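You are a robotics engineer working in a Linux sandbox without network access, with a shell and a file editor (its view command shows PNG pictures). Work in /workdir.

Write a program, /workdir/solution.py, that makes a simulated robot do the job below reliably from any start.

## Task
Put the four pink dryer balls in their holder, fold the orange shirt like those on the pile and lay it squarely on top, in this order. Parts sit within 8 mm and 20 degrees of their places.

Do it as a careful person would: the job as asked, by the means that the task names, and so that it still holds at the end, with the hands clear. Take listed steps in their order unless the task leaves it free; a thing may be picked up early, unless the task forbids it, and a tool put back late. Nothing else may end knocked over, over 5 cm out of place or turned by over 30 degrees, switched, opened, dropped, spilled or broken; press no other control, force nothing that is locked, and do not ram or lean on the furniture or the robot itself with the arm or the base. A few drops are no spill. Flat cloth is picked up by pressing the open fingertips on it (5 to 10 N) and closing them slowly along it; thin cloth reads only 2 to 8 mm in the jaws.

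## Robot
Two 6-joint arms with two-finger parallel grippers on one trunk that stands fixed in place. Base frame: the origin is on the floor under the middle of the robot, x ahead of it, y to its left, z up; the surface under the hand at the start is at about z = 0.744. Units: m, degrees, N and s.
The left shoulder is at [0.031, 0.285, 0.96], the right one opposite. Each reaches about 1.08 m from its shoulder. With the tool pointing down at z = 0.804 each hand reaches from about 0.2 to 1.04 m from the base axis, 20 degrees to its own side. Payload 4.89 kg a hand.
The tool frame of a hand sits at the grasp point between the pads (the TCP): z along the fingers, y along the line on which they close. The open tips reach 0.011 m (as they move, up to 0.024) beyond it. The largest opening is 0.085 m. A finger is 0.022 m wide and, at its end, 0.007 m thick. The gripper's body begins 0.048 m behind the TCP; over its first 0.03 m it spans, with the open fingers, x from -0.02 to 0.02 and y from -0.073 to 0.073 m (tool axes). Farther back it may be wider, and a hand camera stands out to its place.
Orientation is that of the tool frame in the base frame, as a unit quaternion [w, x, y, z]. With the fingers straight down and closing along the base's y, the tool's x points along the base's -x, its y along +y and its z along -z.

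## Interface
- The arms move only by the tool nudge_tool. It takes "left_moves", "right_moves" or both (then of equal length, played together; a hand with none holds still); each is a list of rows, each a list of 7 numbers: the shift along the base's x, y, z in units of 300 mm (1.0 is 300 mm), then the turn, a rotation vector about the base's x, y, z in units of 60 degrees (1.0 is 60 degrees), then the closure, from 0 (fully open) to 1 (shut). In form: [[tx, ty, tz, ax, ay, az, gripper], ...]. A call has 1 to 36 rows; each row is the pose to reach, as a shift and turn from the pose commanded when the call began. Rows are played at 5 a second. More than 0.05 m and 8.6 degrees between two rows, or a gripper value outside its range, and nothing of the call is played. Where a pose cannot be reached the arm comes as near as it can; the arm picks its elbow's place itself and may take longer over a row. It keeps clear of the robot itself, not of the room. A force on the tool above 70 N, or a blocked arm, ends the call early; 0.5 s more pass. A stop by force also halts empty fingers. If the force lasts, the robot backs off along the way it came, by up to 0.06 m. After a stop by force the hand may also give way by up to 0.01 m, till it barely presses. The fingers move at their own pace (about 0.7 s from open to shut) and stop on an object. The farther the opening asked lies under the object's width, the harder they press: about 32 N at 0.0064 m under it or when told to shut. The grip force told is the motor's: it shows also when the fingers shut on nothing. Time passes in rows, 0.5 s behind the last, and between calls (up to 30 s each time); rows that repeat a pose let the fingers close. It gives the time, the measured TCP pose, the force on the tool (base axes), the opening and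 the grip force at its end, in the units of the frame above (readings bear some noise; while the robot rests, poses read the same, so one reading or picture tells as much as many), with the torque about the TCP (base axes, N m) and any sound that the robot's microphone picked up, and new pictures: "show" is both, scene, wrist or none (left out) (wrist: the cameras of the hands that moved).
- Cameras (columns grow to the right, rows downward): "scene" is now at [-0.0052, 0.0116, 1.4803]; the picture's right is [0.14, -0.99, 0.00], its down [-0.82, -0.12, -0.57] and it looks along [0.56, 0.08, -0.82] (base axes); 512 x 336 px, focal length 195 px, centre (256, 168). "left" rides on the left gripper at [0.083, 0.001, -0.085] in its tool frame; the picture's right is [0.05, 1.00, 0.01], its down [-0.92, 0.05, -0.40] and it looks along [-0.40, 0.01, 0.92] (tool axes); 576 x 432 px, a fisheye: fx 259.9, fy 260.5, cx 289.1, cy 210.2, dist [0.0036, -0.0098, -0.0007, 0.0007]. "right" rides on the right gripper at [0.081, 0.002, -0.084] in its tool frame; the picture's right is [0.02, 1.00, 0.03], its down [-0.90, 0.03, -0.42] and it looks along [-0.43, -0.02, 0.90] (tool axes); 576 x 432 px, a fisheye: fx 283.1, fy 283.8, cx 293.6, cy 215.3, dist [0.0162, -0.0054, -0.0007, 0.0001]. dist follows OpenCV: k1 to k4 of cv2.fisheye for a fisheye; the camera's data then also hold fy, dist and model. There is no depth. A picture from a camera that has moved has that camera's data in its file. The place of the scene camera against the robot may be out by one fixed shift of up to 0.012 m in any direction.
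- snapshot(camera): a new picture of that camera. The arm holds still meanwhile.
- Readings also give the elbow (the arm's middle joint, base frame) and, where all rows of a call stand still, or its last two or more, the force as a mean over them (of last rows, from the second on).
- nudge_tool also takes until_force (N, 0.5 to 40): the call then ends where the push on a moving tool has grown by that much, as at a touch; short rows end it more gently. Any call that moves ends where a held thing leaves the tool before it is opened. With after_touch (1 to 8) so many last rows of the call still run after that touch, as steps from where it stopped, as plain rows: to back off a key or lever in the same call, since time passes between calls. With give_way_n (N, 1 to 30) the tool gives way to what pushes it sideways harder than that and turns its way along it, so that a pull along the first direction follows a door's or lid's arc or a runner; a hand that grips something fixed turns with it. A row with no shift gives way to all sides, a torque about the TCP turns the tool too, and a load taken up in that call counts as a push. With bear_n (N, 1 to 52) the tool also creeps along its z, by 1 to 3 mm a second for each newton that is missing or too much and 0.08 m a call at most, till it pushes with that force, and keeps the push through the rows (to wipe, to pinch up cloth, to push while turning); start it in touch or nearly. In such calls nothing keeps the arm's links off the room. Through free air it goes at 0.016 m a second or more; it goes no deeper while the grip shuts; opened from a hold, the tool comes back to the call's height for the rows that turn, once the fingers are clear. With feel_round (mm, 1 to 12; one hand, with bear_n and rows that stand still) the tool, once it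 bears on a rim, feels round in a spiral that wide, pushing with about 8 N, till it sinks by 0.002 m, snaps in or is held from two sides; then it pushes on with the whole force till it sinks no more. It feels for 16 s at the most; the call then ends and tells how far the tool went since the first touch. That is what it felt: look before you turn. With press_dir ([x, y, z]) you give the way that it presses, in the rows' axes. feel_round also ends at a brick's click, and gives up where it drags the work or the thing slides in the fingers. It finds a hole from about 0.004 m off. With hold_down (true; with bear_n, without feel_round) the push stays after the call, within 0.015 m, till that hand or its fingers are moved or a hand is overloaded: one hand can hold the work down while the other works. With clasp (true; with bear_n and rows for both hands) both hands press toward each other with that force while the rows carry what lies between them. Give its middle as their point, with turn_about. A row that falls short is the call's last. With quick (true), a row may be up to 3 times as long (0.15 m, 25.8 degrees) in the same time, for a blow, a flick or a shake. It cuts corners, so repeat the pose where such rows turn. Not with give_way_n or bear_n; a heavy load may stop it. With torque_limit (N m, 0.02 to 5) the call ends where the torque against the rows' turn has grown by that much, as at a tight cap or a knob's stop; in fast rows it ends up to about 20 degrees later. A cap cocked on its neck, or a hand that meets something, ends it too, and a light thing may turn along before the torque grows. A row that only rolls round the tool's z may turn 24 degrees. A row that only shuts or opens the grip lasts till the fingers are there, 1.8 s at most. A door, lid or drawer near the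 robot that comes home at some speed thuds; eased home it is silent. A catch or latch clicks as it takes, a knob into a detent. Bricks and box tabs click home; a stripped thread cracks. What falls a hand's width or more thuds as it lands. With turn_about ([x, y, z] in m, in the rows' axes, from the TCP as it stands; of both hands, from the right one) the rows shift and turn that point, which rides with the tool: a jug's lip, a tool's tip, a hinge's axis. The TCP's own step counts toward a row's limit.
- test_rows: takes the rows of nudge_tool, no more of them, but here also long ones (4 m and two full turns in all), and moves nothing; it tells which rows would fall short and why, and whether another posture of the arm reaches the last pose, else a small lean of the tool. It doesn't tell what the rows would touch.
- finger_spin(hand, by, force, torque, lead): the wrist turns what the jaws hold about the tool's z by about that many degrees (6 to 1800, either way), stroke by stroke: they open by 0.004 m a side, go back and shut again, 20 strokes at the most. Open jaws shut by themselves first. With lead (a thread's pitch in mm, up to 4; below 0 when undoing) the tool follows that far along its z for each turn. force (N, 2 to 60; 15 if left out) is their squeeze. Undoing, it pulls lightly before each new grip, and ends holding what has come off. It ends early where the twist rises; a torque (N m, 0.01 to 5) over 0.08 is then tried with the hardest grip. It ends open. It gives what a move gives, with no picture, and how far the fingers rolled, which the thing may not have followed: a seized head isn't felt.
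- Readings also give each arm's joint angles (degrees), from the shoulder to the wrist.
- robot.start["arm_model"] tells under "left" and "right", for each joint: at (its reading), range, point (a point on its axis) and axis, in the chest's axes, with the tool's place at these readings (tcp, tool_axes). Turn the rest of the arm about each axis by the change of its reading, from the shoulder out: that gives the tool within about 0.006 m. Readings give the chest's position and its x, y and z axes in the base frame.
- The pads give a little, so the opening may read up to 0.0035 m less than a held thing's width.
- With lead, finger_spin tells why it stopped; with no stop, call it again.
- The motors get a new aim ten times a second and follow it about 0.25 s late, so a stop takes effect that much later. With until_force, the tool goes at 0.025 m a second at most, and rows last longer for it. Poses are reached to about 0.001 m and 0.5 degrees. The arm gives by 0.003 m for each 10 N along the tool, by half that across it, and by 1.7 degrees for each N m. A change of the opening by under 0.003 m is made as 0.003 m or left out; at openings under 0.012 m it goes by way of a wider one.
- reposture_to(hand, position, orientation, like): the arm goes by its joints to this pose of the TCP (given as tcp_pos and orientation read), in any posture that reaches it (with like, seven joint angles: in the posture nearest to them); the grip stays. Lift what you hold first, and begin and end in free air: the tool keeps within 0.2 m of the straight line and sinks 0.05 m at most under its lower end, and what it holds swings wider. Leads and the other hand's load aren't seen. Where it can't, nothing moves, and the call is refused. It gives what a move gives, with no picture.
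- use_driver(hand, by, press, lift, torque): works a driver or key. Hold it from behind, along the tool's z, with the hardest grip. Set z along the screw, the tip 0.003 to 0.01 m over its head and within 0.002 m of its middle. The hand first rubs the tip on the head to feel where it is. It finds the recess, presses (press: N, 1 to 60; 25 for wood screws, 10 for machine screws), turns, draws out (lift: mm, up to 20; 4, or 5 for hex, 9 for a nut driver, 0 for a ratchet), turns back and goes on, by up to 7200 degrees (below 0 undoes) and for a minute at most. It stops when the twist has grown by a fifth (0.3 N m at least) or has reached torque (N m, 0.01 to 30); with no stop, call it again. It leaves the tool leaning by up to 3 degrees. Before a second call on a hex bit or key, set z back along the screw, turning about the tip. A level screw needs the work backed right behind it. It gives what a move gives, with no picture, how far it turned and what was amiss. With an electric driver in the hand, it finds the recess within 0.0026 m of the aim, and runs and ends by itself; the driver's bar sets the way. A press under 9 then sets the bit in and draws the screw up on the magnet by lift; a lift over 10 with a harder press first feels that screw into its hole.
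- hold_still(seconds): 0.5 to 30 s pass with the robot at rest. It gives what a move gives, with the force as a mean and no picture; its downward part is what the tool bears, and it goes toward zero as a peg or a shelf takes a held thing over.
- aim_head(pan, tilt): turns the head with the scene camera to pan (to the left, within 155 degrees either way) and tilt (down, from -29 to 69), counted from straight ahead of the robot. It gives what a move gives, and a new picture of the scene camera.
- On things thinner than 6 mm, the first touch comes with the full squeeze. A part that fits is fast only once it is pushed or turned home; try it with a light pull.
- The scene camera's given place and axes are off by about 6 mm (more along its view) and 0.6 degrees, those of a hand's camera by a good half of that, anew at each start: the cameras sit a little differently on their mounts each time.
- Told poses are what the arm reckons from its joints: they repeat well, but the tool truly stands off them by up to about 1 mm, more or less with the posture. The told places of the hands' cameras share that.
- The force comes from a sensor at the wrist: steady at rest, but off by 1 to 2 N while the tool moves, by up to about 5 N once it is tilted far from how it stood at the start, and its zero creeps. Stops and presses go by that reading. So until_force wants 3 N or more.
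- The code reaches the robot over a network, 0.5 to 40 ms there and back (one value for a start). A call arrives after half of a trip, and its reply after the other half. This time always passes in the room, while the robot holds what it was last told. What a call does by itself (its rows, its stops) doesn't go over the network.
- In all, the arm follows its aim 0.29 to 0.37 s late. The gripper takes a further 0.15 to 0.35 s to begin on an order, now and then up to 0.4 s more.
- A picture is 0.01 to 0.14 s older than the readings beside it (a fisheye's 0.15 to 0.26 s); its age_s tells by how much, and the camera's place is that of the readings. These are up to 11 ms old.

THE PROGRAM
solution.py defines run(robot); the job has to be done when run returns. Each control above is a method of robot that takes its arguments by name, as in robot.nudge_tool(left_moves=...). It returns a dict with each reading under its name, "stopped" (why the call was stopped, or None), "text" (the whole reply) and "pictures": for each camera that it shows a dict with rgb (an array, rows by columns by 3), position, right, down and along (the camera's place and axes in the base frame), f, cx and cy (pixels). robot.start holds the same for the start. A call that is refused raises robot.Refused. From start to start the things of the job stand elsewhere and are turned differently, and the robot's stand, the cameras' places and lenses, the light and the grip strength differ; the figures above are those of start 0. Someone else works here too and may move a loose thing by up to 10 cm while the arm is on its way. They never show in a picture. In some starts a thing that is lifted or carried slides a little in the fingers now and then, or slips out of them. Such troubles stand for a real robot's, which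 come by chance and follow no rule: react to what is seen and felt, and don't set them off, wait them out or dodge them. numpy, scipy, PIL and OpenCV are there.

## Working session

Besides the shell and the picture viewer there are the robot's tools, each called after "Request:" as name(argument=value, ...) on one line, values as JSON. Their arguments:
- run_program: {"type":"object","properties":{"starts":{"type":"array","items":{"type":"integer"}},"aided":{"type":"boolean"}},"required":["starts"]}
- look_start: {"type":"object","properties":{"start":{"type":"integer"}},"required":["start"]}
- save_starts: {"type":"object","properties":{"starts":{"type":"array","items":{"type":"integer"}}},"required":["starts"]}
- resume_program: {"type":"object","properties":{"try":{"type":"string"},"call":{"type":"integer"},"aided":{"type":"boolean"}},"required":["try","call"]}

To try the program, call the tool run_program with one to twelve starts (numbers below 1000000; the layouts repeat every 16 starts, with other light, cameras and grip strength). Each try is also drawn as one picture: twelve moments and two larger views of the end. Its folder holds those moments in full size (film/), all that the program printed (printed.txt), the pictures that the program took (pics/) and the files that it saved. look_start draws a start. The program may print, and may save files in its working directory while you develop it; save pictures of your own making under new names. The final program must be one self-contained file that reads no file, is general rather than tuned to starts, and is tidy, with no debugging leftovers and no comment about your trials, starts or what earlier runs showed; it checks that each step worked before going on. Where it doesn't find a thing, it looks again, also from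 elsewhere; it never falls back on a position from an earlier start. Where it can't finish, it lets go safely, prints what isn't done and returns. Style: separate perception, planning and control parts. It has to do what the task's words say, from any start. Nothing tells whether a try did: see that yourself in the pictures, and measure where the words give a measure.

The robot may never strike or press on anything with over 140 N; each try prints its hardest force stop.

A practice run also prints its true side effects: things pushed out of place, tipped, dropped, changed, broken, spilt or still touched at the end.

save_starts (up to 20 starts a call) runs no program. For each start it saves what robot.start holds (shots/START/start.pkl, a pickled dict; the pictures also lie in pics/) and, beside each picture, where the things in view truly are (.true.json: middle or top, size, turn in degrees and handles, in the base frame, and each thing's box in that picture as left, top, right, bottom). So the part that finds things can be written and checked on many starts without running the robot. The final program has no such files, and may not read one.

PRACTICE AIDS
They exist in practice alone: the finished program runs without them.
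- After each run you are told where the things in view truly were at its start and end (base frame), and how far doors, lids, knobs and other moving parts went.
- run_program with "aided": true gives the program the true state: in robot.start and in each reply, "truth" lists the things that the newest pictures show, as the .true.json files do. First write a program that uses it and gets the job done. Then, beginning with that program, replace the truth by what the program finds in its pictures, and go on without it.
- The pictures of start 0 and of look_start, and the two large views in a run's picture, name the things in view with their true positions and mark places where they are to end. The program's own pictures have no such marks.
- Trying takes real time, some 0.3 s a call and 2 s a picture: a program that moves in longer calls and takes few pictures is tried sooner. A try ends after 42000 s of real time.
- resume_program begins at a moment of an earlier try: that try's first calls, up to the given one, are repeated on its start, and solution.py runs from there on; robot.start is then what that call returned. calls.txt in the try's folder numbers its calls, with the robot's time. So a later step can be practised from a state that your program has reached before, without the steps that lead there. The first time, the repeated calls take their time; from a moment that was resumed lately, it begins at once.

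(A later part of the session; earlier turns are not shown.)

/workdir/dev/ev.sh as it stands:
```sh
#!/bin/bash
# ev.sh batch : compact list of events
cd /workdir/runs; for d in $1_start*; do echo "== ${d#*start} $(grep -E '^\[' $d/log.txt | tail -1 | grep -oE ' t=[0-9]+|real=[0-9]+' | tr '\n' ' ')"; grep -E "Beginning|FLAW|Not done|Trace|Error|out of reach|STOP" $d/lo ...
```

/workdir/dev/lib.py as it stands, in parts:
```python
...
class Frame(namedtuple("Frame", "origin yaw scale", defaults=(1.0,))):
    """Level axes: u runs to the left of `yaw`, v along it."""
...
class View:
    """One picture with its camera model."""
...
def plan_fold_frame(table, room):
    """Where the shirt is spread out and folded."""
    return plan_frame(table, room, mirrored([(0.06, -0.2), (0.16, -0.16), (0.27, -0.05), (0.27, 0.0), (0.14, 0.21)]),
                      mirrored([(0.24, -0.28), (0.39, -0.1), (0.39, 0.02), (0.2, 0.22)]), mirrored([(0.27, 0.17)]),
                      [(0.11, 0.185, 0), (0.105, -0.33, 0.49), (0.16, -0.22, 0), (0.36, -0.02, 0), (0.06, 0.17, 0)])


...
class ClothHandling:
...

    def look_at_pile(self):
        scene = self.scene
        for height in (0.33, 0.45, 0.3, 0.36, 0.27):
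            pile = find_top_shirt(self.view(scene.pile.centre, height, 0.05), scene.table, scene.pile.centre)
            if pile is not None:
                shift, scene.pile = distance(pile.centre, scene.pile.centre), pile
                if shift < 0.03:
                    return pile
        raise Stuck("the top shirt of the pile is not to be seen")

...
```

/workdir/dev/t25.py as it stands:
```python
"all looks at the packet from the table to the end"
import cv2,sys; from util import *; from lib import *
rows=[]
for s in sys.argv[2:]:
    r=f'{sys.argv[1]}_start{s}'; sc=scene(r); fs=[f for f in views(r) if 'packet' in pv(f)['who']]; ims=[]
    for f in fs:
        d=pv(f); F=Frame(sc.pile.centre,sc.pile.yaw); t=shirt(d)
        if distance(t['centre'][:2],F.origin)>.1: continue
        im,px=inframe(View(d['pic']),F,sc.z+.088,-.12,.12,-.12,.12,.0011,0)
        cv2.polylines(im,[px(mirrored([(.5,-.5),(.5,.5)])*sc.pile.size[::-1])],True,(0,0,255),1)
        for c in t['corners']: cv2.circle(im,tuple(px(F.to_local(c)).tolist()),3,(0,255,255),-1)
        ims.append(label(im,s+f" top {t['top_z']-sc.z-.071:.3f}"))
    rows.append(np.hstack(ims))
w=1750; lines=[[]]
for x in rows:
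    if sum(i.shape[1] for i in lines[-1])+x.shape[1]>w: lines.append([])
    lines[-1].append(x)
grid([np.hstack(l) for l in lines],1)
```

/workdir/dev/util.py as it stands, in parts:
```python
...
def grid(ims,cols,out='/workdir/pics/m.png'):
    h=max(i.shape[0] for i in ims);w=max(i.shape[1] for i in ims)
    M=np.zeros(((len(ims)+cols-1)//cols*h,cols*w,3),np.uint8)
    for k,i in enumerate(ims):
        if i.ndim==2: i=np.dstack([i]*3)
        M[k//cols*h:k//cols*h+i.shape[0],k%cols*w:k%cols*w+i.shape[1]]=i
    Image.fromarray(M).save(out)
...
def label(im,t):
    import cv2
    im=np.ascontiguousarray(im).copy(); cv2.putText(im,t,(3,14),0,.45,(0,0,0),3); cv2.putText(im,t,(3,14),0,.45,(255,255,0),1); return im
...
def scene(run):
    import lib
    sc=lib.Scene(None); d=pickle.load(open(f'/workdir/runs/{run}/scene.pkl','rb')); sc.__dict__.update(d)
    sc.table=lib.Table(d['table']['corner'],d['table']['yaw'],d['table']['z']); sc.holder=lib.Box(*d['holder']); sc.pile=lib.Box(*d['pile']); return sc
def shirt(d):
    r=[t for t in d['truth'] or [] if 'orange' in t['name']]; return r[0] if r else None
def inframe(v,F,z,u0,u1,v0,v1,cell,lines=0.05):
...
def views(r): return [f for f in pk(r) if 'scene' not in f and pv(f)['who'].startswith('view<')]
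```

Request:
run_program(starts=[80,97,82,84,85,86,87,89,90,91,92,94], aided=true)

```text
start 80: the program ran to its end; ended at 364 s after 164 calls; force stops 0; side effects: none; picture: runs/028_start80/film.png
truly, at the start (base frame, m): ball holder middle [0.684, -0.283, 0.757], turned -80.0 degrees; dryer ball middle [0.582, -0.088, 0.768], turned -127.0 degrees; dryer ball middle [0.403, -0.247, 0.768], turned 171.0 degrees; dryer ball middle [0.496, 0.024, 0.768], turned -160.0 degrees; dryer ball middle [0.658, -0.06, 0.768], turned -97.0 degrees; orange toddler shirt middle [0.428, 0.218, 0.768], its own corners (two of the hem, then the upper outer ends) [[0.349, 0.179, 0.746], [0.334, 0.252, 0.747], [0.42, 0.305, 0.747], [0.494, 0.202, 0.745]], the middle of its top edge [0.468, 0.296, 0.76], 20% lying open; folded toddler shirt middle [0.486, -0.468, 0.804]; folded toddler shirt middle [0.491, -0.464, 0.78]; folded toddler shirt middle [0.482, -0.465, 0.756]
truly, at the end (base frame, m): ball holder middle [0.684, -0.284, 0.757], turned -80.0 degrees; dryer ball middle [0.709, -0.253, 0.773], turned 178.0 degrees; dryer ball middle [0.654, -0.262, 0.773], turned 146.0 degrees; dryer ball middle [0.661, -0.32, 0.772], turned 135.0 degrees; dryer ball middle [0.717, -0.311, 0.772], turned -146.0 degrees; orange toddler shirt middle [0.471, -0.459, 0.826], its own corners (two of the hem, then the upper outer ends) [[0.533, -0.478, 0.821], [0.447, -0.495, 0.825], [0.484, -0.507, 0.829], [0.518, -0.48, 0.827]], the middle of its top edge [0.53, -0.53, 0.827], 21% lying open; folded toddler shirt middle [0.486, -0.468, 0.802]; folded toddler shirt middle [0.491, -0.464, 0.779]; folded toddler shirt middle [0.482, -0.465, 0.756]; dryer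 sheets box middle [0.986, -0.49, 0.789], turned -72.0 degrees; linen water bottle middle [0.959, -0.654, 0.829], turned -85.0 degrees

start 97: the program ran to its end; ended at 390 s after 181 calls; force stops 0; side effects: none; picture: runs/028_start97/film.png
truly, at the start (base frame, m): ball holder middle [0.713, -0.719, 0.749], turned 107.0 degrees; dryer ball middle [0.573, -0.56, 0.761], turned -115.0 degrees; dryer ball middle [0.373, -0.556, 0.761], turned 138.0 degrees; dryer ball middle [0.481, -0.599, 0.761], turned -22.0 degrees; dryer ball middle [0.409, -0.36, 0.761], turned -51.0 degrees; orange toddler shirt middle [0.709, -0.17, 0.76], its own corners (two of the hem, then the upper outer ends) [[0.644, -0.11, 0.738], [0.707, -0.07, 0.739], [0.787, -0.132, 0.739], [0.717, -0.237, 0.738]], the middle of its top edge [0.796, -0.181, 0.752], 20% lying open; folded toddler shirt middle [0.274, -0.743, 0.796]; folded toddler shirt middle [0.28, -0.741, 0.772]; folded toddler shirt middle [0.271, -0.739, 0.748]
truly, at the end (base frame, m): ball holder middle [0.713, -0.72, 0.749], turned 107.0 degrees; dryer ball middle [0.752, -0.737, 0.765], turned -112.0 degrees; dryer ball middle [0.693, -0.759, 0.765], turned -176.0 degrees; dryer ball middle [0.733, -0.687, 0.765], turned -14.0 degrees; dryer ball middle [0.681, -0.703, 0.765], turned -70.0 degrees; orange toddler shirt middle [0.257, -0.705, 0.816], its own corners (two of the hem, then the upper outer ends) [[0.274, -0.642, 0.813], [0.227, -0.737, 0.822], [0.246, -0.747, 0.821], [0.261, -0.714, 0.829]], the middle of its top edge [0.304, -0.779, 0.822], 19% lying open; dryer sheets box middle [0.601, -1.116, 0.777], turned -94.0 degrees

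start 82: the program ran to its end; ended at 346 s after 158 calls; force stops 0; side effects: none; picture: runs/028_start82/film.png
truly, at the start (base frame, m): ball holder middle [0.86, -0.274, 0.749], turned -161.0 degrees; dryer ball middle [0.685, 0.015, 0.761], turned -179.0 degrees; dryer ball middle [0.662, -0.165, 0.761], turned -22.0 degrees; dryer ball middle [0.843, -0.018, 0.761], turned -44.0 degrees; dryer ball middle [0.54, -0.084, 0.761], turned 67.0 degrees; orange toddler shirt middle [0.598, 0.26, 0.759], its own corners (two of the hem, then the upper outer ends) [[0.54, 0.194, 0.737], [0.498, 0.256, 0.738], [0.558, 0.337, 0.738], [0.665, 0.27, 0.737]], the middle of its top edge [0.606, 0.348, 0.751], 20% lying open; folded toddler shirt middle [0.634, -0.407, 0.795]; folded toddler shirt middle [0.635, -0.401, 0.771]; folded toddler shirt middle [0.629, -0.408, 0.747]
truly, at the end (base frame, m): ball holder middle [0.861, -0.274, 0.749], turned -161.0 degrees; dryer ball middle [0.845, -0.31, 0.765], turned 131.0 degrees; dryer ball middle [0.903, -0.297, 0.765], turned -57.0 degrees; dryer ball middle [0.882, -0.238, 0.766], turned -84.0 degrees; dryer ball middle [0.825, -0.256, 0.765], turned 29.0 degrees; orange toddler shirt middle [0.615, -0.41, 0.817], its own corners (two of the hem, then the upper outer ends) [[0.652, -0.38, 0.81], [0.614, -0.469, 0.819], [0.635, -0.437, 0.823], [0.644, -0.389, 0.824]], the middle of its top edge [0.705, -0.408, 0.814], 20% lying open; dryer sheets box middle [1.147, -0.416, 0.779], turned -129.0 degrees; folded toddler shirt middle [0.634, -0.407, 0.794]; folded toddler shirt middle [0.635, -0.401, 0.771]; folded toddler shirt middle [0.629, -0.408, 0.747]

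start 84: the program crashed; ended at 554 s after 229 calls; force stops 0; side effects: tot shirt is still touched; picture: runs/028_start84/film.png
truly, at the start (base frame, m): ball holder middle [0.969, -0.306, 0.761], turned -117.0 degrees; dryer ball middle [0.683, -0.09, 0.773], turned -77.0 degrees; dryer ball middle [0.778, -0.166, 0.773], turned -97.0 degrees; dryer ball middle [0.918, -0.033, 0.773], turned 178.0 degrees; dryer ball middle [0.773, -0.071, 0.773], turned -17.0 degrees; orange toddler shirt middle [0.711, 0.249, 0.771], its own corners (two of the hem, then the upper outer ends) [[0.622, 0.24, 0.75], [0.634, 0.314, 0.751], [0.733, 0.333, 0.751], [0.766, 0.21, 0.749]], the middle of its top edge [0.776, 0.307, 0.764], 20% lying open; folded toddler shirt middle [0.669, -0.382, 0.808]; folded toddler shirt middle [0.674, -0.379, 0.783]; folded toddler shirt middle [0.666, -0.378, 0.76]
truly, at the end (base frame, m): ball holder middle [0.969, -0.306, 0.761], turned -117.0 degrees; dryer ball middle [0.923, -0.322, 0.778], turned -76.0 degrees; dryer ball middle [1.01, -0.296, 0.777], turned -118.0 degrees; dryer ball middle [0.976, -0.347, 0.778], turned 176.0 degrees; dryer ball middle [0.961, -0.264, 0.778], turned -21.0 degrees; orange toddler shirt middle [0.704, 0.117, 0.754], its own corners (two of the hem, then the upper outer ends) [[0.767, 0.476, 0.75], [0.584, -0.189, 0.749], [0.534, 0.014, 0.751], [0.67, 0.305, 0.755]], the middle of its top edge [0.566, 0.174, 0.75], 87% lying open; folded toddler shirt middle [0.669, -0.382, 0.808]; folded toddler shirt middle [0.674, -0.379, 0.783]; folded toddler shirt middle [0.666, -0.378, 0.76]
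development deadline

start 85: the program ran to its end; ended at 405 s after 171 calls; force stops 0; side effects: none; picture: runs/028_start85/film.png
truly, at the start (base frame, m): ball holder middle [0.926, -0.492, 0.743], turned -158.0 degrees; dryer ball middle [0.711, -0.198, 0.754], turned -11.0 degrees; dryer ball middle [0.836, -0.13, 0.754], turned 171.0 degrees; dryer ball middle [0.78, -0.228, 0.754], turned 66.0 degrees; dryer ball middle [0.625, -0.198, 0.754], turned -25.0 degrees; orange toddler shirt middle [0.743, 0.157, 0.754], its own corners (two of the hem, then the upper outer ends) [[0.658, 0.182, 0.732], [0.696, 0.246, 0.733], [0.795, 0.227, 0.733], [0.781, 0.101, 0.731]], the middle of its top edge [0.825, 0.188, 0.746], 20% lying open; folded toddler shirt middle [0.66, -0.369, 0.79]; folded toddler shirt middle [0.662, -0.363, 0.766]; folded toddler shirt middle [0.655, -0.368, 0.742]
truly, at the end (base frame, m): ball holder middle [0.926, -0.491, 0.743], turned -158.0 degrees; dryer ball middle [0.942, -0.451, 0.758], turned -68.0 degrees; dryer ball middle [0.913, -0.529, 0.758], turned 141.0 degrees; dryer ball middle [0.965, -0.502, 0.758], turned 28.0 degrees; dryer ball middle [0.889, -0.471, 0.758], turned -101.0 degrees; orange toddler shirt middle [0.646, -0.355, 0.811], its own corners (two of the hem, then the upper outer ends) [[0.689, -0.339, 0.807], [0.684, -0.397, 0.809], [0.663, -0.384, 0.815], [0.673, -0.341, 0.821]], the middle of its top edge [0.731, -0.345, 0.822], 19% lying open; dryer sheets box middle [1.103, -0.676, 0.771], turned -82.0 degrees; linen water bottle middle [1.005, -0.797, 0.818], turned -128.0 degrees; folded toddler shirt middle [0.661, -0.369, 0.786]; folded toddler shirt middle [0.663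, -0.363, 0.763]; folded toddler shirt middle [0.656, -0.368, 0.741]

start 86: the program ran to its end; ended at 372 s after 168 calls; force stops 0; side effects: none; picture: runs/028_start86/film.png
truly, at the start (base frame, m): ball holder middle [0.731, -0.235, 0.751], turned -97.0 degrees; dryer ball middle [0.556, -0.114, 0.762], turned 97.0 degrees; dryer ball middle [0.586, -0.024, 0.762], turned 163.0 degrees; dryer ball middle [0.488, -0.012, 0.762], turned -6.0 degrees; dryer ball middle [0.347, -0.155, 0.762], turned -15.0 degrees; orange toddler shirt middle [0.373, 0.31, 0.762], its own corners (two of the hem, then the upper outer ends) [[0.292, 0.274, 0.741], [0.281, 0.348, 0.742], [0.369, 0.397, 0.741], [0.438, 0.29, 0.74]], the middle of its top edge [0.417, 0.385, 0.755], 20% lying open; folded toddler shirt middle [0.394, -0.337, 0.799]; folded toddler shirt middle [0.393, -0.331, 0.774]; folded toddler shirt middle [0.39, -0.339, 0.751]
truly, at the end (base frame, m): ball holder middle [0.731, -0.235, 0.751], turned -97.0 degrees; dryer ball middle [0.766, -0.214, 0.766], turned 105.0 degrees; dryer ball middle [0.756, -0.268, 0.766], turned 170.0 degrees; dryer ball middle [0.711, -0.207, 0.766], turned 5.0 degrees; dryer ball middle [0.698, -0.255, 0.766], turned -54.0 degrees; orange toddler shirt middle [0.38, -0.347, 0.821], its own corners (two of the hem, then the upper outer ends) [[0.395, -0.308, 0.823], [0.433, -0.378, 0.822], [0.412, -0.372, 0.83], [0.393, -0.304, 0.828]], the middle of its top edge [0.47, -0.328, 0.819], 20% lying open; dryer sheets box middle [0.907, -0.478, 0.78], turned -105.0 degrees; folded toddler shirt middle [0.394, -0.337, 0.797]; folded toddler shirt middle [0.393, -0.331, 0.774]; folded toddler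 shirt middle [0.39, -0.339, 0.75]

start 87: the program crashed; ended at 504 s after 214 calls; force stops 0; side effects: none; picture: runs/028_start87/film.png
truly, at the start (base frame, m): ball holder middle [0.724, -0.264, 0.756], turned -169.0 degrees; dryer ball middle [0.691, -0.062, 0.767], turned -5.0 degrees; dryer ball middle [0.638, 0.041, 0.767], turned 153.0 degrees; dryer ball middle [0.571, -0.085, 0.767], turned -133.0 degrees; dryer ball middle [0.392, -0.091, 0.767], turned 54.0 degrees; orange toddler shirt middle [0.468, 0.377, 0.766], its own corners (two of the hem, then the upper outer ends) [[0.398, 0.323, 0.745], [0.369, 0.392, 0.746], [0.444, 0.46, 0.745], [0.536, 0.373, 0.744]], the middle of its top edge [0.493, 0.461, 0.758], 20% lying open; folded toddler shirt middle [0.517, -0.346, 0.803]; folded toddler shirt middle [0.523, -0.343, 0.778]; folded toddler shirt middle [0.514, -0.342, 0.755]
truly, at the end (base frame, m): ball holder middle [0.724, -0.264, 0.756], turned -169.0 degrees; dryer ball middle [0.745, -0.226, 0.771], turned -41.0 degrees; dryer ball middle [0.688, -0.243, 0.771], turned 98.0 degrees; dryer ball middle [0.758, -0.289, 0.771], turned 174.0 degrees; dryer ball middle [0.701, -0.296, 0.771], turned -8.0 degrees; orange toddler shirt middle [0.571, 0.251, 0.749], its own corners (two of the hem, then the upper outer ends) [[0.479, 0.63, 0.76], [0.466, -0.121, 0.76], [0.622, 0.088, 0.755], [0.632, 0.409, 0.752]], the middle of its top edge [0.675, 0.247, 0.751], 65% lying open; folded toddler shirt middle [0.517, -0.346, 0.801]; folded toddler shirt middle [0.522, -0.343, 0.777]; folded toddler shirt middle [0.514, -0.342, 0.754]
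development deadline

start 89: the program ran to its end; ended at 397 s after 168 calls; force stops 0; side effects: none; picture: runs/028_start89/film.png
truly, at the start (base frame, m): ball holder middle [0.987, -0.341, 0.756], turned 78.0 degrees; dryer ball middle [0.868, -0.101, 0.767], turned -90.0 degrees; dryer ball middle [0.759, -0.166, 0.767], turned -80.0 degrees; dryer ball middle [0.668, -0.097, 0.767], turned -71.0 degrees; dryer ball middle [0.716, -0.216, 0.767], turned -53.0 degrees; orange toddler shirt middle [0.776, 0.304, 0.767], its own corners (two of the hem, then the upper outer ends) [[0.688, 0.315, 0.745], [0.716, 0.384, 0.746], [0.817, 0.381, 0.746], [0.821, 0.255, 0.744]], the middle of its top edge [0.853, 0.346, 0.759], 20% lying open; folded toddler shirt middle [0.62, -0.429, 0.803]; folded toddler shirt middle [0.62, -0.423, 0.779]; folded toddler shirt middle [0.616, -0.43, 0.755]
truly, at the end (base frame, m): ball holder middle [0.987, -0.34, 0.756], turned 78.0 degrees; dryer ball middle [1.024, -0.319, 0.771], turned -97.0 degrees; dryer ball middle [1.004, -0.377, 0.771], turned -69.0 degrees; dryer ball middle [0.949, -0.366, 0.772], turned -53.0 degrees; dryer ball middle [0.962, -0.306, 0.771], turned -35.0 degrees; orange toddler shirt middle [0.601, -0.426, 0.825], its own corners (two of the hem, then the upper outer ends) [[0.66, -0.385, 0.823], [0.624, -0.478, 0.826], [0.655, -0.465, 0.822], [0.643, -0.415, 0.832]], the middle of its top edge [0.681, -0.42, 0.825], 23% lying open; dryer sheets box middle [1.1, -0.575, 0.784], turned -123.0 degrees; folded toddler shirt middle [0.621, -0.429, 0.801]; folded toddler shirt middle [0.62, -0.423, 0.778]; folded toddler shirt middle [0.616, -0.43, 0.755]; linen water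 bottle middle [1.069, -0.749, 0.835], turned -114.0 degrees

start 90: the program ran to its end; ended at 347 s after 161 calls; force stops 0; side effects: none; picture: runs/028_start90/film.png
truly, at the start (base frame, m): ball holder middle [0.953, -0.386, 0.75], turned 41.0 degrees; dryer ball middle [0.736, 0.025, 0.762], turned -5.0 degrees; dryer ball middle [0.825, -0.167, 0.762], turned -126.0 degrees; dryer ball middle [0.727, -0.095, 0.762], turned -161.0 degrees; dryer ball middle [0.452, -0.058, 0.762], turned 140.0 degrees; orange toddler shirt middle [0.651, 0.229, 0.76], its own corners (two of the hem, then the upper outer ends) [[0.572, 0.188, 0.739], [0.556, 0.261, 0.74], [0.641, 0.315, 0.739], [0.717, 0.214, 0.738]], the middle of its top edge [0.69, 0.308, 0.752], 20% lying open; folded toddler shirt middle [0.582, -0.39, 0.797]; folded toddler shirt middle [0.579, -0.384, 0.772]; folded toddler shirt middle [0.578, -0.392, 0.749]
truly, at the end (base frame, m): ball holder middle [0.953, -0.385, 0.75], turned 41.0 degrees; dryer ball middle [0.951, -0.43, 0.766], turned -36.0 degrees; dryer ball middle [0.998, -0.386, 0.766], turned -136.0 degrees; dryer ball middle [0.956, -0.337, 0.767], turned 179.0 degrees; dryer ball middle [0.909, -0.385, 0.766], turned 99.0 degrees; orange toddler shirt middle [0.556, -0.392, 0.816], its own corners (two of the hem, then the upper outer ends) [[0.559, -0.346, 0.807], [0.594, -0.424, 0.808], [0.591, -0.399, 0.816], [0.57, -0.36, 0.822]], the middle of its top edge [0.634, -0.347, 0.815], 20% lying open; dryer sheets box middle [1.121, -0.487, 0.782], turned -111.0 degrees; linen water bottle middle [1.099, -0.672, 0.83], turned -130.0 degrees; folded toddler shirt middle [0.581, -0.39, 0.793];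 folded toddler shirt middle [0.579, -0.384, 0.77]; folded toddler shirt middle [0.578, -0.392, 0.748]

start 91: the program ran to its end; ended at 360 s after 163 calls; force stops 0; side effects: none; picture: runs/028_start91/film.png
truly, at the start (base frame, m): ball holder middle [0.836, -0.477, 0.758], turned 98.0 degrees; dryer ball middle [0.779, -0.103, 0.77], turned -115.0 degrees; dryer ball middle [0.607, 0.017, 0.77], turned -54.0 degrees; dryer ball middle [0.774, -0.2, 0.77], turned -152.0 degrees; dryer ball middle [0.8, -0.357, 0.77], turned -6.0 degrees; orange toddler shirt middle [0.773, 0.292, 0.767], its own corners (two of the hem, then the upper outer ends) [[0.684, 0.282, 0.746], [0.695, 0.356, 0.747], [0.794, 0.376, 0.746], [0.828, 0.255, 0.745]], the middle of its top edge [0.837, 0.351, 0.76], 20% lying open; folded toddler shirt middle [0.621, -0.422, 0.804]; folded toddler shirt middle [0.623, -0.416, 0.779]; folded toddler shirt middle [0.616, -0.421, 0.756]
truly, at the end (base frame, m): ball holder middle [0.836, -0.477, 0.758], turned 98.0 degrees; dryer ball middle [0.804, -0.512, 0.775], turned -160.0 degrees; dryer ball middle [0.797, -0.451, 0.774], turned -118.0 degrees; dryer ball middle [0.862, -0.443, 0.774], turned 139.0 degrees; dryer ball middle [0.87, -0.503, 0.774], turned 16.0 degrees; orange toddler shirt middle [0.598, -0.422, 0.824], its own corners (two of the hem, then the upper outer ends) [[0.63, -0.372, 0.819], [0.577, -0.457, 0.829], [0.627, -0.442, 0.831], [0.617, -0.405, 0.833]], the middle of its top edge [0.686, -0.445, 0.822], 22% lying open; dryer sheets box middle [1.12, -0.534, 0.783], turned -95.0 degrees; linen water bottle middle [1.069, -0.681, 0.831], turned -111.0 degrees; folded toddler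 shirt middle [0.621, -0.422, 0.8]; folded toddler shirt middle [0.622, -0.416, 0.778]; folded toddler shirt middle [0.616, -0.421, 0.755]

start 92: the program ran to its end; ended at 450 s after 195 calls; force stops 0; side effects: none; picture: runs/028_start92/film.png
truly, at the start (base frame, m): ball holder middle [0.984, -0.162, 0.749], turned 96.0 degrees; dryer ball middle [0.754, 0.08, 0.76], turned 12.0 degrees; dryer ball middle [0.699, 0.207, 0.76], turned 135.0 degrees; dryer ball middle [0.923, 0.145, 0.76], turned -153.0 degrees; dryer ball middle [0.835, -0.022, 0.76], turned -110.0 degrees; orange toddler shirt middle [0.621, 0.353, 0.759], its own corners (two of the hem, then the upper outer ends) [[0.534, 0.336, 0.738], [0.539, 0.411, 0.739], [0.636, 0.439, 0.738], [0.68, 0.32, 0.737]], the middle of its top edge [0.681, 0.417, 0.751], 20% lying open; folded toddler shirt middle [0.806, -0.315, 0.796]; folded toddler shirt middle [0.8, -0.314, 0.771]; folded toddler shirt middle [0.806, -0.32, 0.747]
truly, at the end (base frame, m): ball holder middle [0.984, -0.162, 0.749], turned 96.0 degrees; dryer ball middle [0.955, -0.132, 0.764], turned 31.0 degrees; dryer ball middle [0.957, -0.191, 0.765], turned 141.0 degrees; dryer ball middle [1.018, -0.193, 0.765], turned -158.0 degrees; dryer ball middle [1.008, -0.127, 0.765], turned -87.0 degrees; orange toddler shirt middle [0.821, -0.356, 0.816], its own corners (two of the hem, then the upper outer ends) [[0.799, -0.329, 0.812], [0.758, -0.398, 0.817], [0.854, -0.307, 0.814], [0.762, -0.3, 0.808]], the middle of its top edge [0.82, -0.255, 0.807], 22% lying open; folded toddler shirt middle [0.807, -0.314, 0.791]; folded toddler shirt middle [0.801, -0.313, 0.769]; folded toddler shirt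 middle [0.806, -0.32, 0.747]; dryer sheets box middle [1.276, -0.244, 0.781], turned -102.0 degrees; linen water bottle middle [1.309, -0.417, 0.819], turned -10.0 degrees

start 94: the program crashed; ended at 536 s after 220 calls; force stops 0; side effects: tot shirt is still touched; picture: runs/028_start94/film.png
truly, at the start (base frame, m): ball holder middle [1.002, -0.317, 0.761], turned 11.0 degrees; dryer ball middle [0.698, 0.083, 0.774], turned 153.0 degrees; dryer ball middle [0.735, -0.006, 0.774], turned -158.0 degrees; dryer ball middle [0.844, -0.123, 0.774], turned -133.0 degrees; dryer ball middle [0.651, -0.164, 0.774], turned 37.0 degrees; orange toddler shirt middle [0.707, 0.339, 0.771], its own corners (two of the hem, then the upper outer ends) [[0.618, 0.342, 0.749], [0.64, 0.414, 0.75], [0.741, 0.419, 0.75], [0.756, 0.293, 0.748]], the middle of its top edge [0.779, 0.388, 0.763], 20% lying open; folded toddler shirt middle [0.678, -0.338, 0.807]; folded toddler shirt middle [0.682, -0.334, 0.783]; folded toddler shirt middle [0.674, -0.335, 0.759]
truly, at the end (base frame, m): ball holder middle [1.002, -0.317, 0.761], turned 11.0 degrees; dryer ball middle [0.969, -0.294, 0.778], turned 100.0 degrees; dryer ball middle [0.98, -0.35, 0.778], turned -163.0 degrees; dryer ball middle [1.034, -0.342, 0.778], turned -157.0 degrees; dryer ball middle [1.028, -0.276, 0.779], turned 68.0 degrees; orange toddler shirt middle [0.699, 0.18, 0.752], its own corners (two of the hem, then the upper outer ends) [[0.579, 0.337, 0.758], [0.471, 0.148, 0.711], [0.557, 0.086, 0.774], [0.718, 0.358, 0.766]], the middle of its top edge [0.596, 0.244, 0.754], 81% lying open; folded toddler shirt middle [0.682, -0.334, 0.783]; folded toddler shirt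 middle [0.674, -0.335, 0.759]; folded toddler shirt middle [0.678, -0.338, 0.807]
development deadline
```

```bash
cd /workdir/dev; ./ev.sh 028; python3 t25.py 028 80 97 82 85 86 87 89 90 91 92
```

```text
== 80  t=364 real=6031 
 fold_flaw None size (0.176,0.172) pile (0.170,0.166) out 0.012 off (0.655,-0.275) skew 9.256
 fold_flaw None size (0.169,0.166) pile (0.170,0.167) out 0.008 off (-0.005,-0.004) skew 0.477
== 82  t=346 real=5641 
 fold_flaw None size (0.174,0.166) pile (0.165,0.163) out 0.003 off (0.517,0.167) skew -28.054
 fold_flaw None size (0.165,0.158) pile (0.165,0.163) out 0.002 off (-0.003,-0.002) skew 0.375
== 84  t=554 real=7762 
AGAIN: the shirt does not lie flat.
[177] _fold_hem_corner<run<fold_and_stack rows=6 dt=1.3 t=402.6 real=5897 r:[0.823,-0.024,0.795] F[0.7,0.3,-1.5] g0.0 STOP stopped in row 5 (right han
AGAIN: an arm was held up.
== 85  t=405 real=6339 
 fold_flaw None size (0.176,0.167) pile (0.169,0.165) out 0.006 off (0.482,0.138) skew -7.372
 fold_flaw None size (0.160,0.164) pile (0.169,0.165) out 0.008 off (0.008,-0.005) skew 3.760
== 86  t=372 real=5973 
 fold_flaw None size (0.176,0.179) pile (0.174,0.170) out 0.006 off (0.355,0.433) skew -61.644
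 fold_flaw None size (0.165,0.174) pile (0.174,0.170) out 0.009 off (-0.005,-0.002) skew -6.081
== 87  t=504 real=7740 
 fold_flaw None size (0.198,0.178) pile (0.175,0.170) out 0.005 off (0.479,-0.211) skew 20.584
 fold_flaw the folded shirt is not of the size of those on the pile size (0.200,0.177) pile (0.175,0.170) out 0.011 off (-0.008,0.001) skew 3.617
AGAIN: the folded shirt is not of the size of those on the pile.
== 89  t=396 real=6382 
 fold_flaw None size (0.176,0.177) pile (0.171,0.167) out 0.008 off (0.405,0.329) skew -36.311
 fold_flaw None size (0.178,0.178) pile (0.172,0.167) out 0.005 off (0.002,-0.003) skew 0.411
== 90  t=346 real=5710 
 fold_flaw None size (0.170,0.166) pile (0.170,0.166) out 0.002 off (0.290,0.427) skew -57.023
 fold_flaw None size (0.165,0.159) pile (0.170,0.166) out 0.005 off (0.006,-0.007) skew 0.684
== 91  t=359 real=5652 
 fold_flaw None size (0.166,0.173) pile (0.176,0.171) out 0.005 off (0.525,0.158) skew 1.250
 fold_flaw None size (0.178,0.170) pile (0.175,0.171) out 0.006 off (-0.002,-0.005) skew -0.386
== 92  t=450 real=6796 
 fold_flaw None size (0.167,0.176) pile (0.170,0.165) out 0.003 off (0.046,0.435) skew -101.811
 fold_flaw None size (0.164,0.175) pile (0.170,0.165) out 0.008 off (-0.011,-0.016) skew 8.516
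== 94  t=535 real=7740 
 fold_flaw the collar does not show in the middle on top size (0.191,0.184) pile (0.172,0.169) out 0.013 off (0.418,-0.158) skew 9.224
AGAIN: the collar does not show in the middle on top.
AGAIN: the shirt does not lie flat.
== 97  t=390 real=6149 
 fold_flaw None size (0.174,0.163) pile (0.172,0.167) out 0.003 off (0.768,-0.182) skew 59.521
 fold_flaw None size (0.169,0.152) pile (0.171,0.167) out 0.008 off (-0.002,-0.022) skew -2.444
```

View /workdir/pics/m.png

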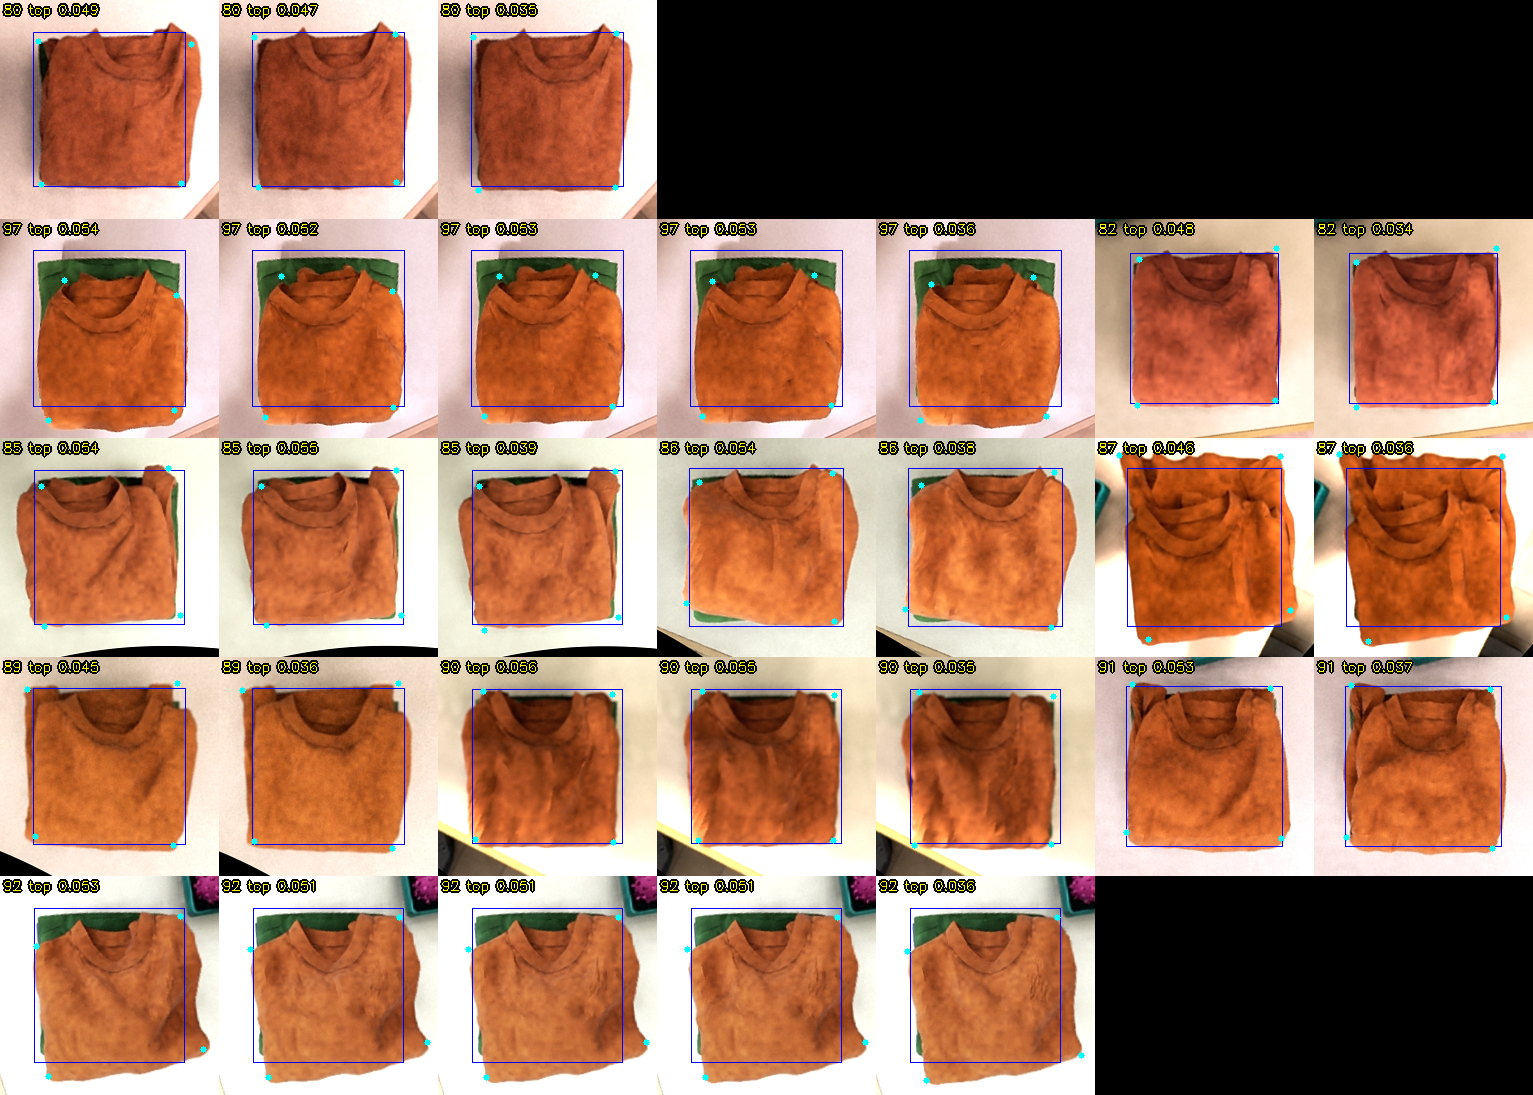

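```bash
cd /workdir/dev; cat util.py; cat t19.py t20.py; grep -n "STOP" ../runs/028_start84/log.txt | cut -c1-500
```

```text
import json,numpy as np,pickle
from PIL import Image
def load(path):
    path=path.replace('.png','')
    d=json.load(open(path+'.json')); d['rgb']=np.array(Image.open(path+'.png').convert('RGB')); return d
def truth(s):
    T={}
    for c in ['scene','left','right']:
        for t in json.load(open(f'/workdir/shots/{s}/pics/000_{c}.true.json'))['things']: T[(t['name'],tuple(t['centre']))]=t
    return list(T.values())
def start(s): return pickle.load(open(f'/workdir/shots/{s}/start.pkl','rb'))
def grid(ims,cols,out='/workdir/pics/m.png'):
    h=max(i.shape[0] for i in ims);w=max(i.shape[1] for i in ims)
    M=np.zeros(((len(ims)+cols-1)//cols*h,cols*w,3),np.uint8)
    for k,i in enumerate(ims):
        if i.ndim==2: i=np.dstack([i]*3)
        M[k//cols*h:k//cols*h+i.shape[0],k%cols*w:k%cols*w+i.shape[1]]=i
    Image.fromarray(M).save(out)
import glob
def pk(run,pat='*'):
    return sorted(glob.glob(f'/workdir/runs/{run}/v{pat}.pkl'))
def pv(f): return pickle.load(open(f,'rb'))
def label(im,t):
    import cv2
    im=np.ascontiguousarray(im).copy(); cv2.putText(im,t,(3,14),0,.45,(0,0,0),3); cv2.putText(im,t,(3,14),0,.45,(255,255,0),1); return im
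def up(im): return np.ascontiguousarray(np.swapaxes(im,0,1)[::-1,::-1])
def scene(run):
    import lib
    sc=lib.Scene(None); d=pickle.load(open(f'/workdir/runs/{run}/scene.pkl','rb')); sc.__dict__.update(d)
    sc.table=lib.Table(d['table']['corner'],d['table']['yaw'],d['table']['z']); sc.holder=lib.Box(*d['holder']); sc.pile=lib.Box(*d['pile']); return sc
def shirt(d):
    r=[t for t in d['truth'] or [] if 'orange' in t['name']]; return r[0] if r else None
def inframe(v,F,z,u0,u1,v0,v1,cell,lines=0.05):
    "picture in the shirt's axes: hem up, +u left"
    import cv2
    U,V=np.meshgrid(np.arange(u1,u0,-cell),np.arange(v1,v0,-cell)); P=F._replace(scale=1).to_base(np.dstack([U,V]))
    im=cv2.remap(v.rgb,v.project(np.dstack([P,np.full(U.shape,z)])).astype(np.float32),None,cv2.INTER_CUBIC)
    im=np.clip(im*(225/max(np.percentile(im[...,0],60),40)),0,255).astype(np.uint8)
    px=lambda p:np.round((np.array([u1,v1])-p)/cell).astype(int)
    if lines:
        for a in np.arange(-.5,.5,lines):
            for b in np.arange(-.5,.5,lines): cv2.circle(im,tuple(px(np.array([a,b])).tolist()),2 if abs(a)<1e-6 or abs(b)<1e-6 else 1,(0,0,255),-1)
    return im,px
def views(r): return [f for f in pk(r) if 'scene' not in f and pv(f)['who'].startswith('view<')]
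"t19.py 012s22 ... : flat / strip / packet of the last attempt"
import cv2,sys; from util import *; from lib import *
ims=[]
for a in sys.argv[1:]:
    r=a.replace('s','_start'); sc=scene(r); fs=[f for f in views(r) if 'silhouette' in pv(f)['who'] or 'packet' in pv(f)['who']]
    W=[pv(f)['who'] for f in fs]
    pi=[i for i,w in enumerate(W) if 'packet' in w and 'silh' in W[i-1]][-1]; sp=[i for i in range(pi) if '_flat' in W[i]][-1]
    v=View(pv(fs[sp])['pic']); G=find_body(Silhouette(v,sc.table,v.pos[:2],sc.z+.004),-15)
    row=[]
    for f,z,w,v0 in ((fs[pi-1],.016,.105,-.2),(fs[pi],.022,.105,-.2)):
        d=pv(f); im,px=inframe(View(d['pic']),G,sc.z+z,-w,w,v0,.21,.0012,0.04); t=shirt(d)
        row.append(label(im,a+(f" {(t['top_z']-sc.z)*1000:.0f}/{(t['centre'][2]-sc.z)*1000:.0f}" if t else '')))
    fl=inframe(v,G,sc.z+.004,-.42,.42,-.2,.21,.0048,0)[0]; row[1][-fl.shape[0]:,:fl.shape[1]]=fl[:,:row[1].shape[1]]
    ims.append(np.hstack(row))
grid(ims,4)
"t20.py batches : true points in the seen packet's axes before the carry, and their shift in the pile's axes after it"
import sys,os,re; from util import *; from lib import *
for b in sys.argv[1:]:
  for r in sorted(glob.glob(f'/workdir/runs/{b}_*')):
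    r=os.path.basename(r); sc=scene(r); ds=[pv(f) for f in views(r) if 'packet' in pv(f)['who']]
    on=[i for i,d in enumerate(ds) if distance(shirt(d)['centre'][:2],sc.pile.centre)<.1]
    if not on or on[0]==0: continue
    a,c=ds[on[0]-1],ds[on[0]]; ta,tc=shirt(a),shirt(c)
    box=Silhouette(View(a['pic']),sc.table,ta['centre'][:2],sc.z+.014).rectangle(yaw_of(np.subtract(ta['neck'],ta['centre'])))
    A,C=Frame(box.centre,box.yaw),Frame(sc.pile.centre,sc.pile.yaw)
    def pts(t,F): return np.array([*sorted(F.to_local(np.array(t['corners'])).tolist(),key=yaw_of),*F.to_local(np.array([t['neck'],t['centre']])),*sorted(F.to_local(np.array(t['own_corners'][2:])).tolist())])*1000
    p,q=pts(ta,A),pts(tc,C); f=lambda X:' '.join(f'{x:.0f},{y:.0f}'.rjust(7) for x,y in X)
    g=[re.findall(r' g([\d.]+)',l) for l in open(f'/workdir/runs/{r}/log.txt') if '] _carry' in l][-3]
    print(r[9:],f(p[:5]),'| d',f((q-p)[[0,1,4,5,6,7]]),*g)
3:[6] touch_down<_feel_height<survey rows=14 dt=1.8 t=6.6 real=10 r:[0.617,0.016,0.772] F[0.2,0.6,0.5] g0.0 STOP stopped in row 7 (right hand): the force on the tool changed by as much as was asked; the commanded pose now lies on the row's line, as far along as the tool got
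73:[96] _lay_by_cuffs<run<fold_and_stack rows=17 dt=4.4 t=131.9 real=1125 l:[0.797,0.606,1.083] F[0.1,-3.9,-0.2] g3.9 r:[0.755,-0.169,1.082] F[0.9,2.5,-1.1] g4.4 STOP stopped in row 17 (right hand): the force on the tool changed by as much as was asked; the commanded pose now lies on the row's line, as far along as the tool got
164:[177] _fold_hem_corner<run<fold_and_stack rows=6 dt=1.3 t=402.6 real=5897 r:[0.823,-0.024,0.795] F[0.7,0.3,-1.5] g0.0 STOP stopped in row 5 (right hand): the held thing left the tool; the commanded pose is now the measured one
188:[201] _lay_by_cuffs<run<fold_and_stack rows=17 dt=4.2 t=454.4 real=6606 l:[0.796,0.606,1.081] F[-0.8,-1.8,-1.0] g3.9 r:[0.755,-0.167,1.082] F[0.9,2.9,-1.8] g4.4 STOP stopped in row 17 (left hand): the force on the tool changed by as much as was asked; the commanded pose now lies on the row's line, as far along as the tool got
```

```bash
cd /workdir/dev; cat > sq.py <<'E'
"sq.py 028s84 [from to] : every look at the shirt, from above (x up)"
import cv2,sys,os; from util import *; from lib import *
r=sys.argv[1].replace('s','_start'); sc=scene(r); a,b=map(int,sys.argv[2:4]) if sys.argv[2:] else (0,9999); ims=[]
G=plan_fold_frame(sc.table,sc.room)
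for f in views(r):
    d=pv(f); n=int(os.path.basename(f)[1:4]); t=shirt(d)
    if not a<=n<=b or 'look_at_pile' in d['who']: continue
    F=Frame(np.array(t['centre'][:2]) if t else G.origin,G.yaw); pk_='packet' in d['who']
    k=.35 if pk_ else 1
    im,px=inframe(View(d['pic']),F,(t['centre'][2] if pk_ else sc.z+.004),-.42*k,.42*k,-.33*k,.29*k,.0022*k,0)
    ims.append(label(im,f"{n} {d['who'][5:40]}"))
grid(ims,4)
E
python3 sq.py 028s84; sed -n '70,166p' ../runs/028_start84/log.txt | grep ">\|Begin" | cut -c1-140
```

```text
   > plan_cuff_frame ((0.576,0.229),-3.000,1.000)
   > find_body None
Beginning again with the shirt: the shirt does not lie flat.
   > plan_fold_frame ((0.738,0.151),-21.000,1.000)
   > find_body None
Beginning again with the shirt: the shirt does not lie flat.
   > plan_fold_frame ((0.738,0.151),-21.000,1.000)
   > hanging_length 0.496
   > hanging_length 0.800
   > plan_cuff_frame ((0.576,0.229),-3.000,1.000)
   > find_body ((0.742,0.150),-21.524,0.985)
   > sleeve_turned_under False
   > sleeve_turned_under True
   > find_body ((0.738,0.146),-23.958,0.966)
   > sleeve_turned_under False
   > find_body ((0.724,0.120),-24.288,0.972)
   > sleeve_turned_under False
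   > find_body ((0.711,0.103),-24.837,0.970)
   > span {left:0.418 right:-0.365}
   > find_neckline (0.2822606,(0.001,0.066))
   > shows_front False
   > find_sleeve_end (0.832,0.460)
   > find_sleeve_end (0.550,-0.179)
   > span {left:0.094 right:-0.091}
   > span {left:0.091 right:-0.088}
   > span {left:0.091 right:-0.088}
```

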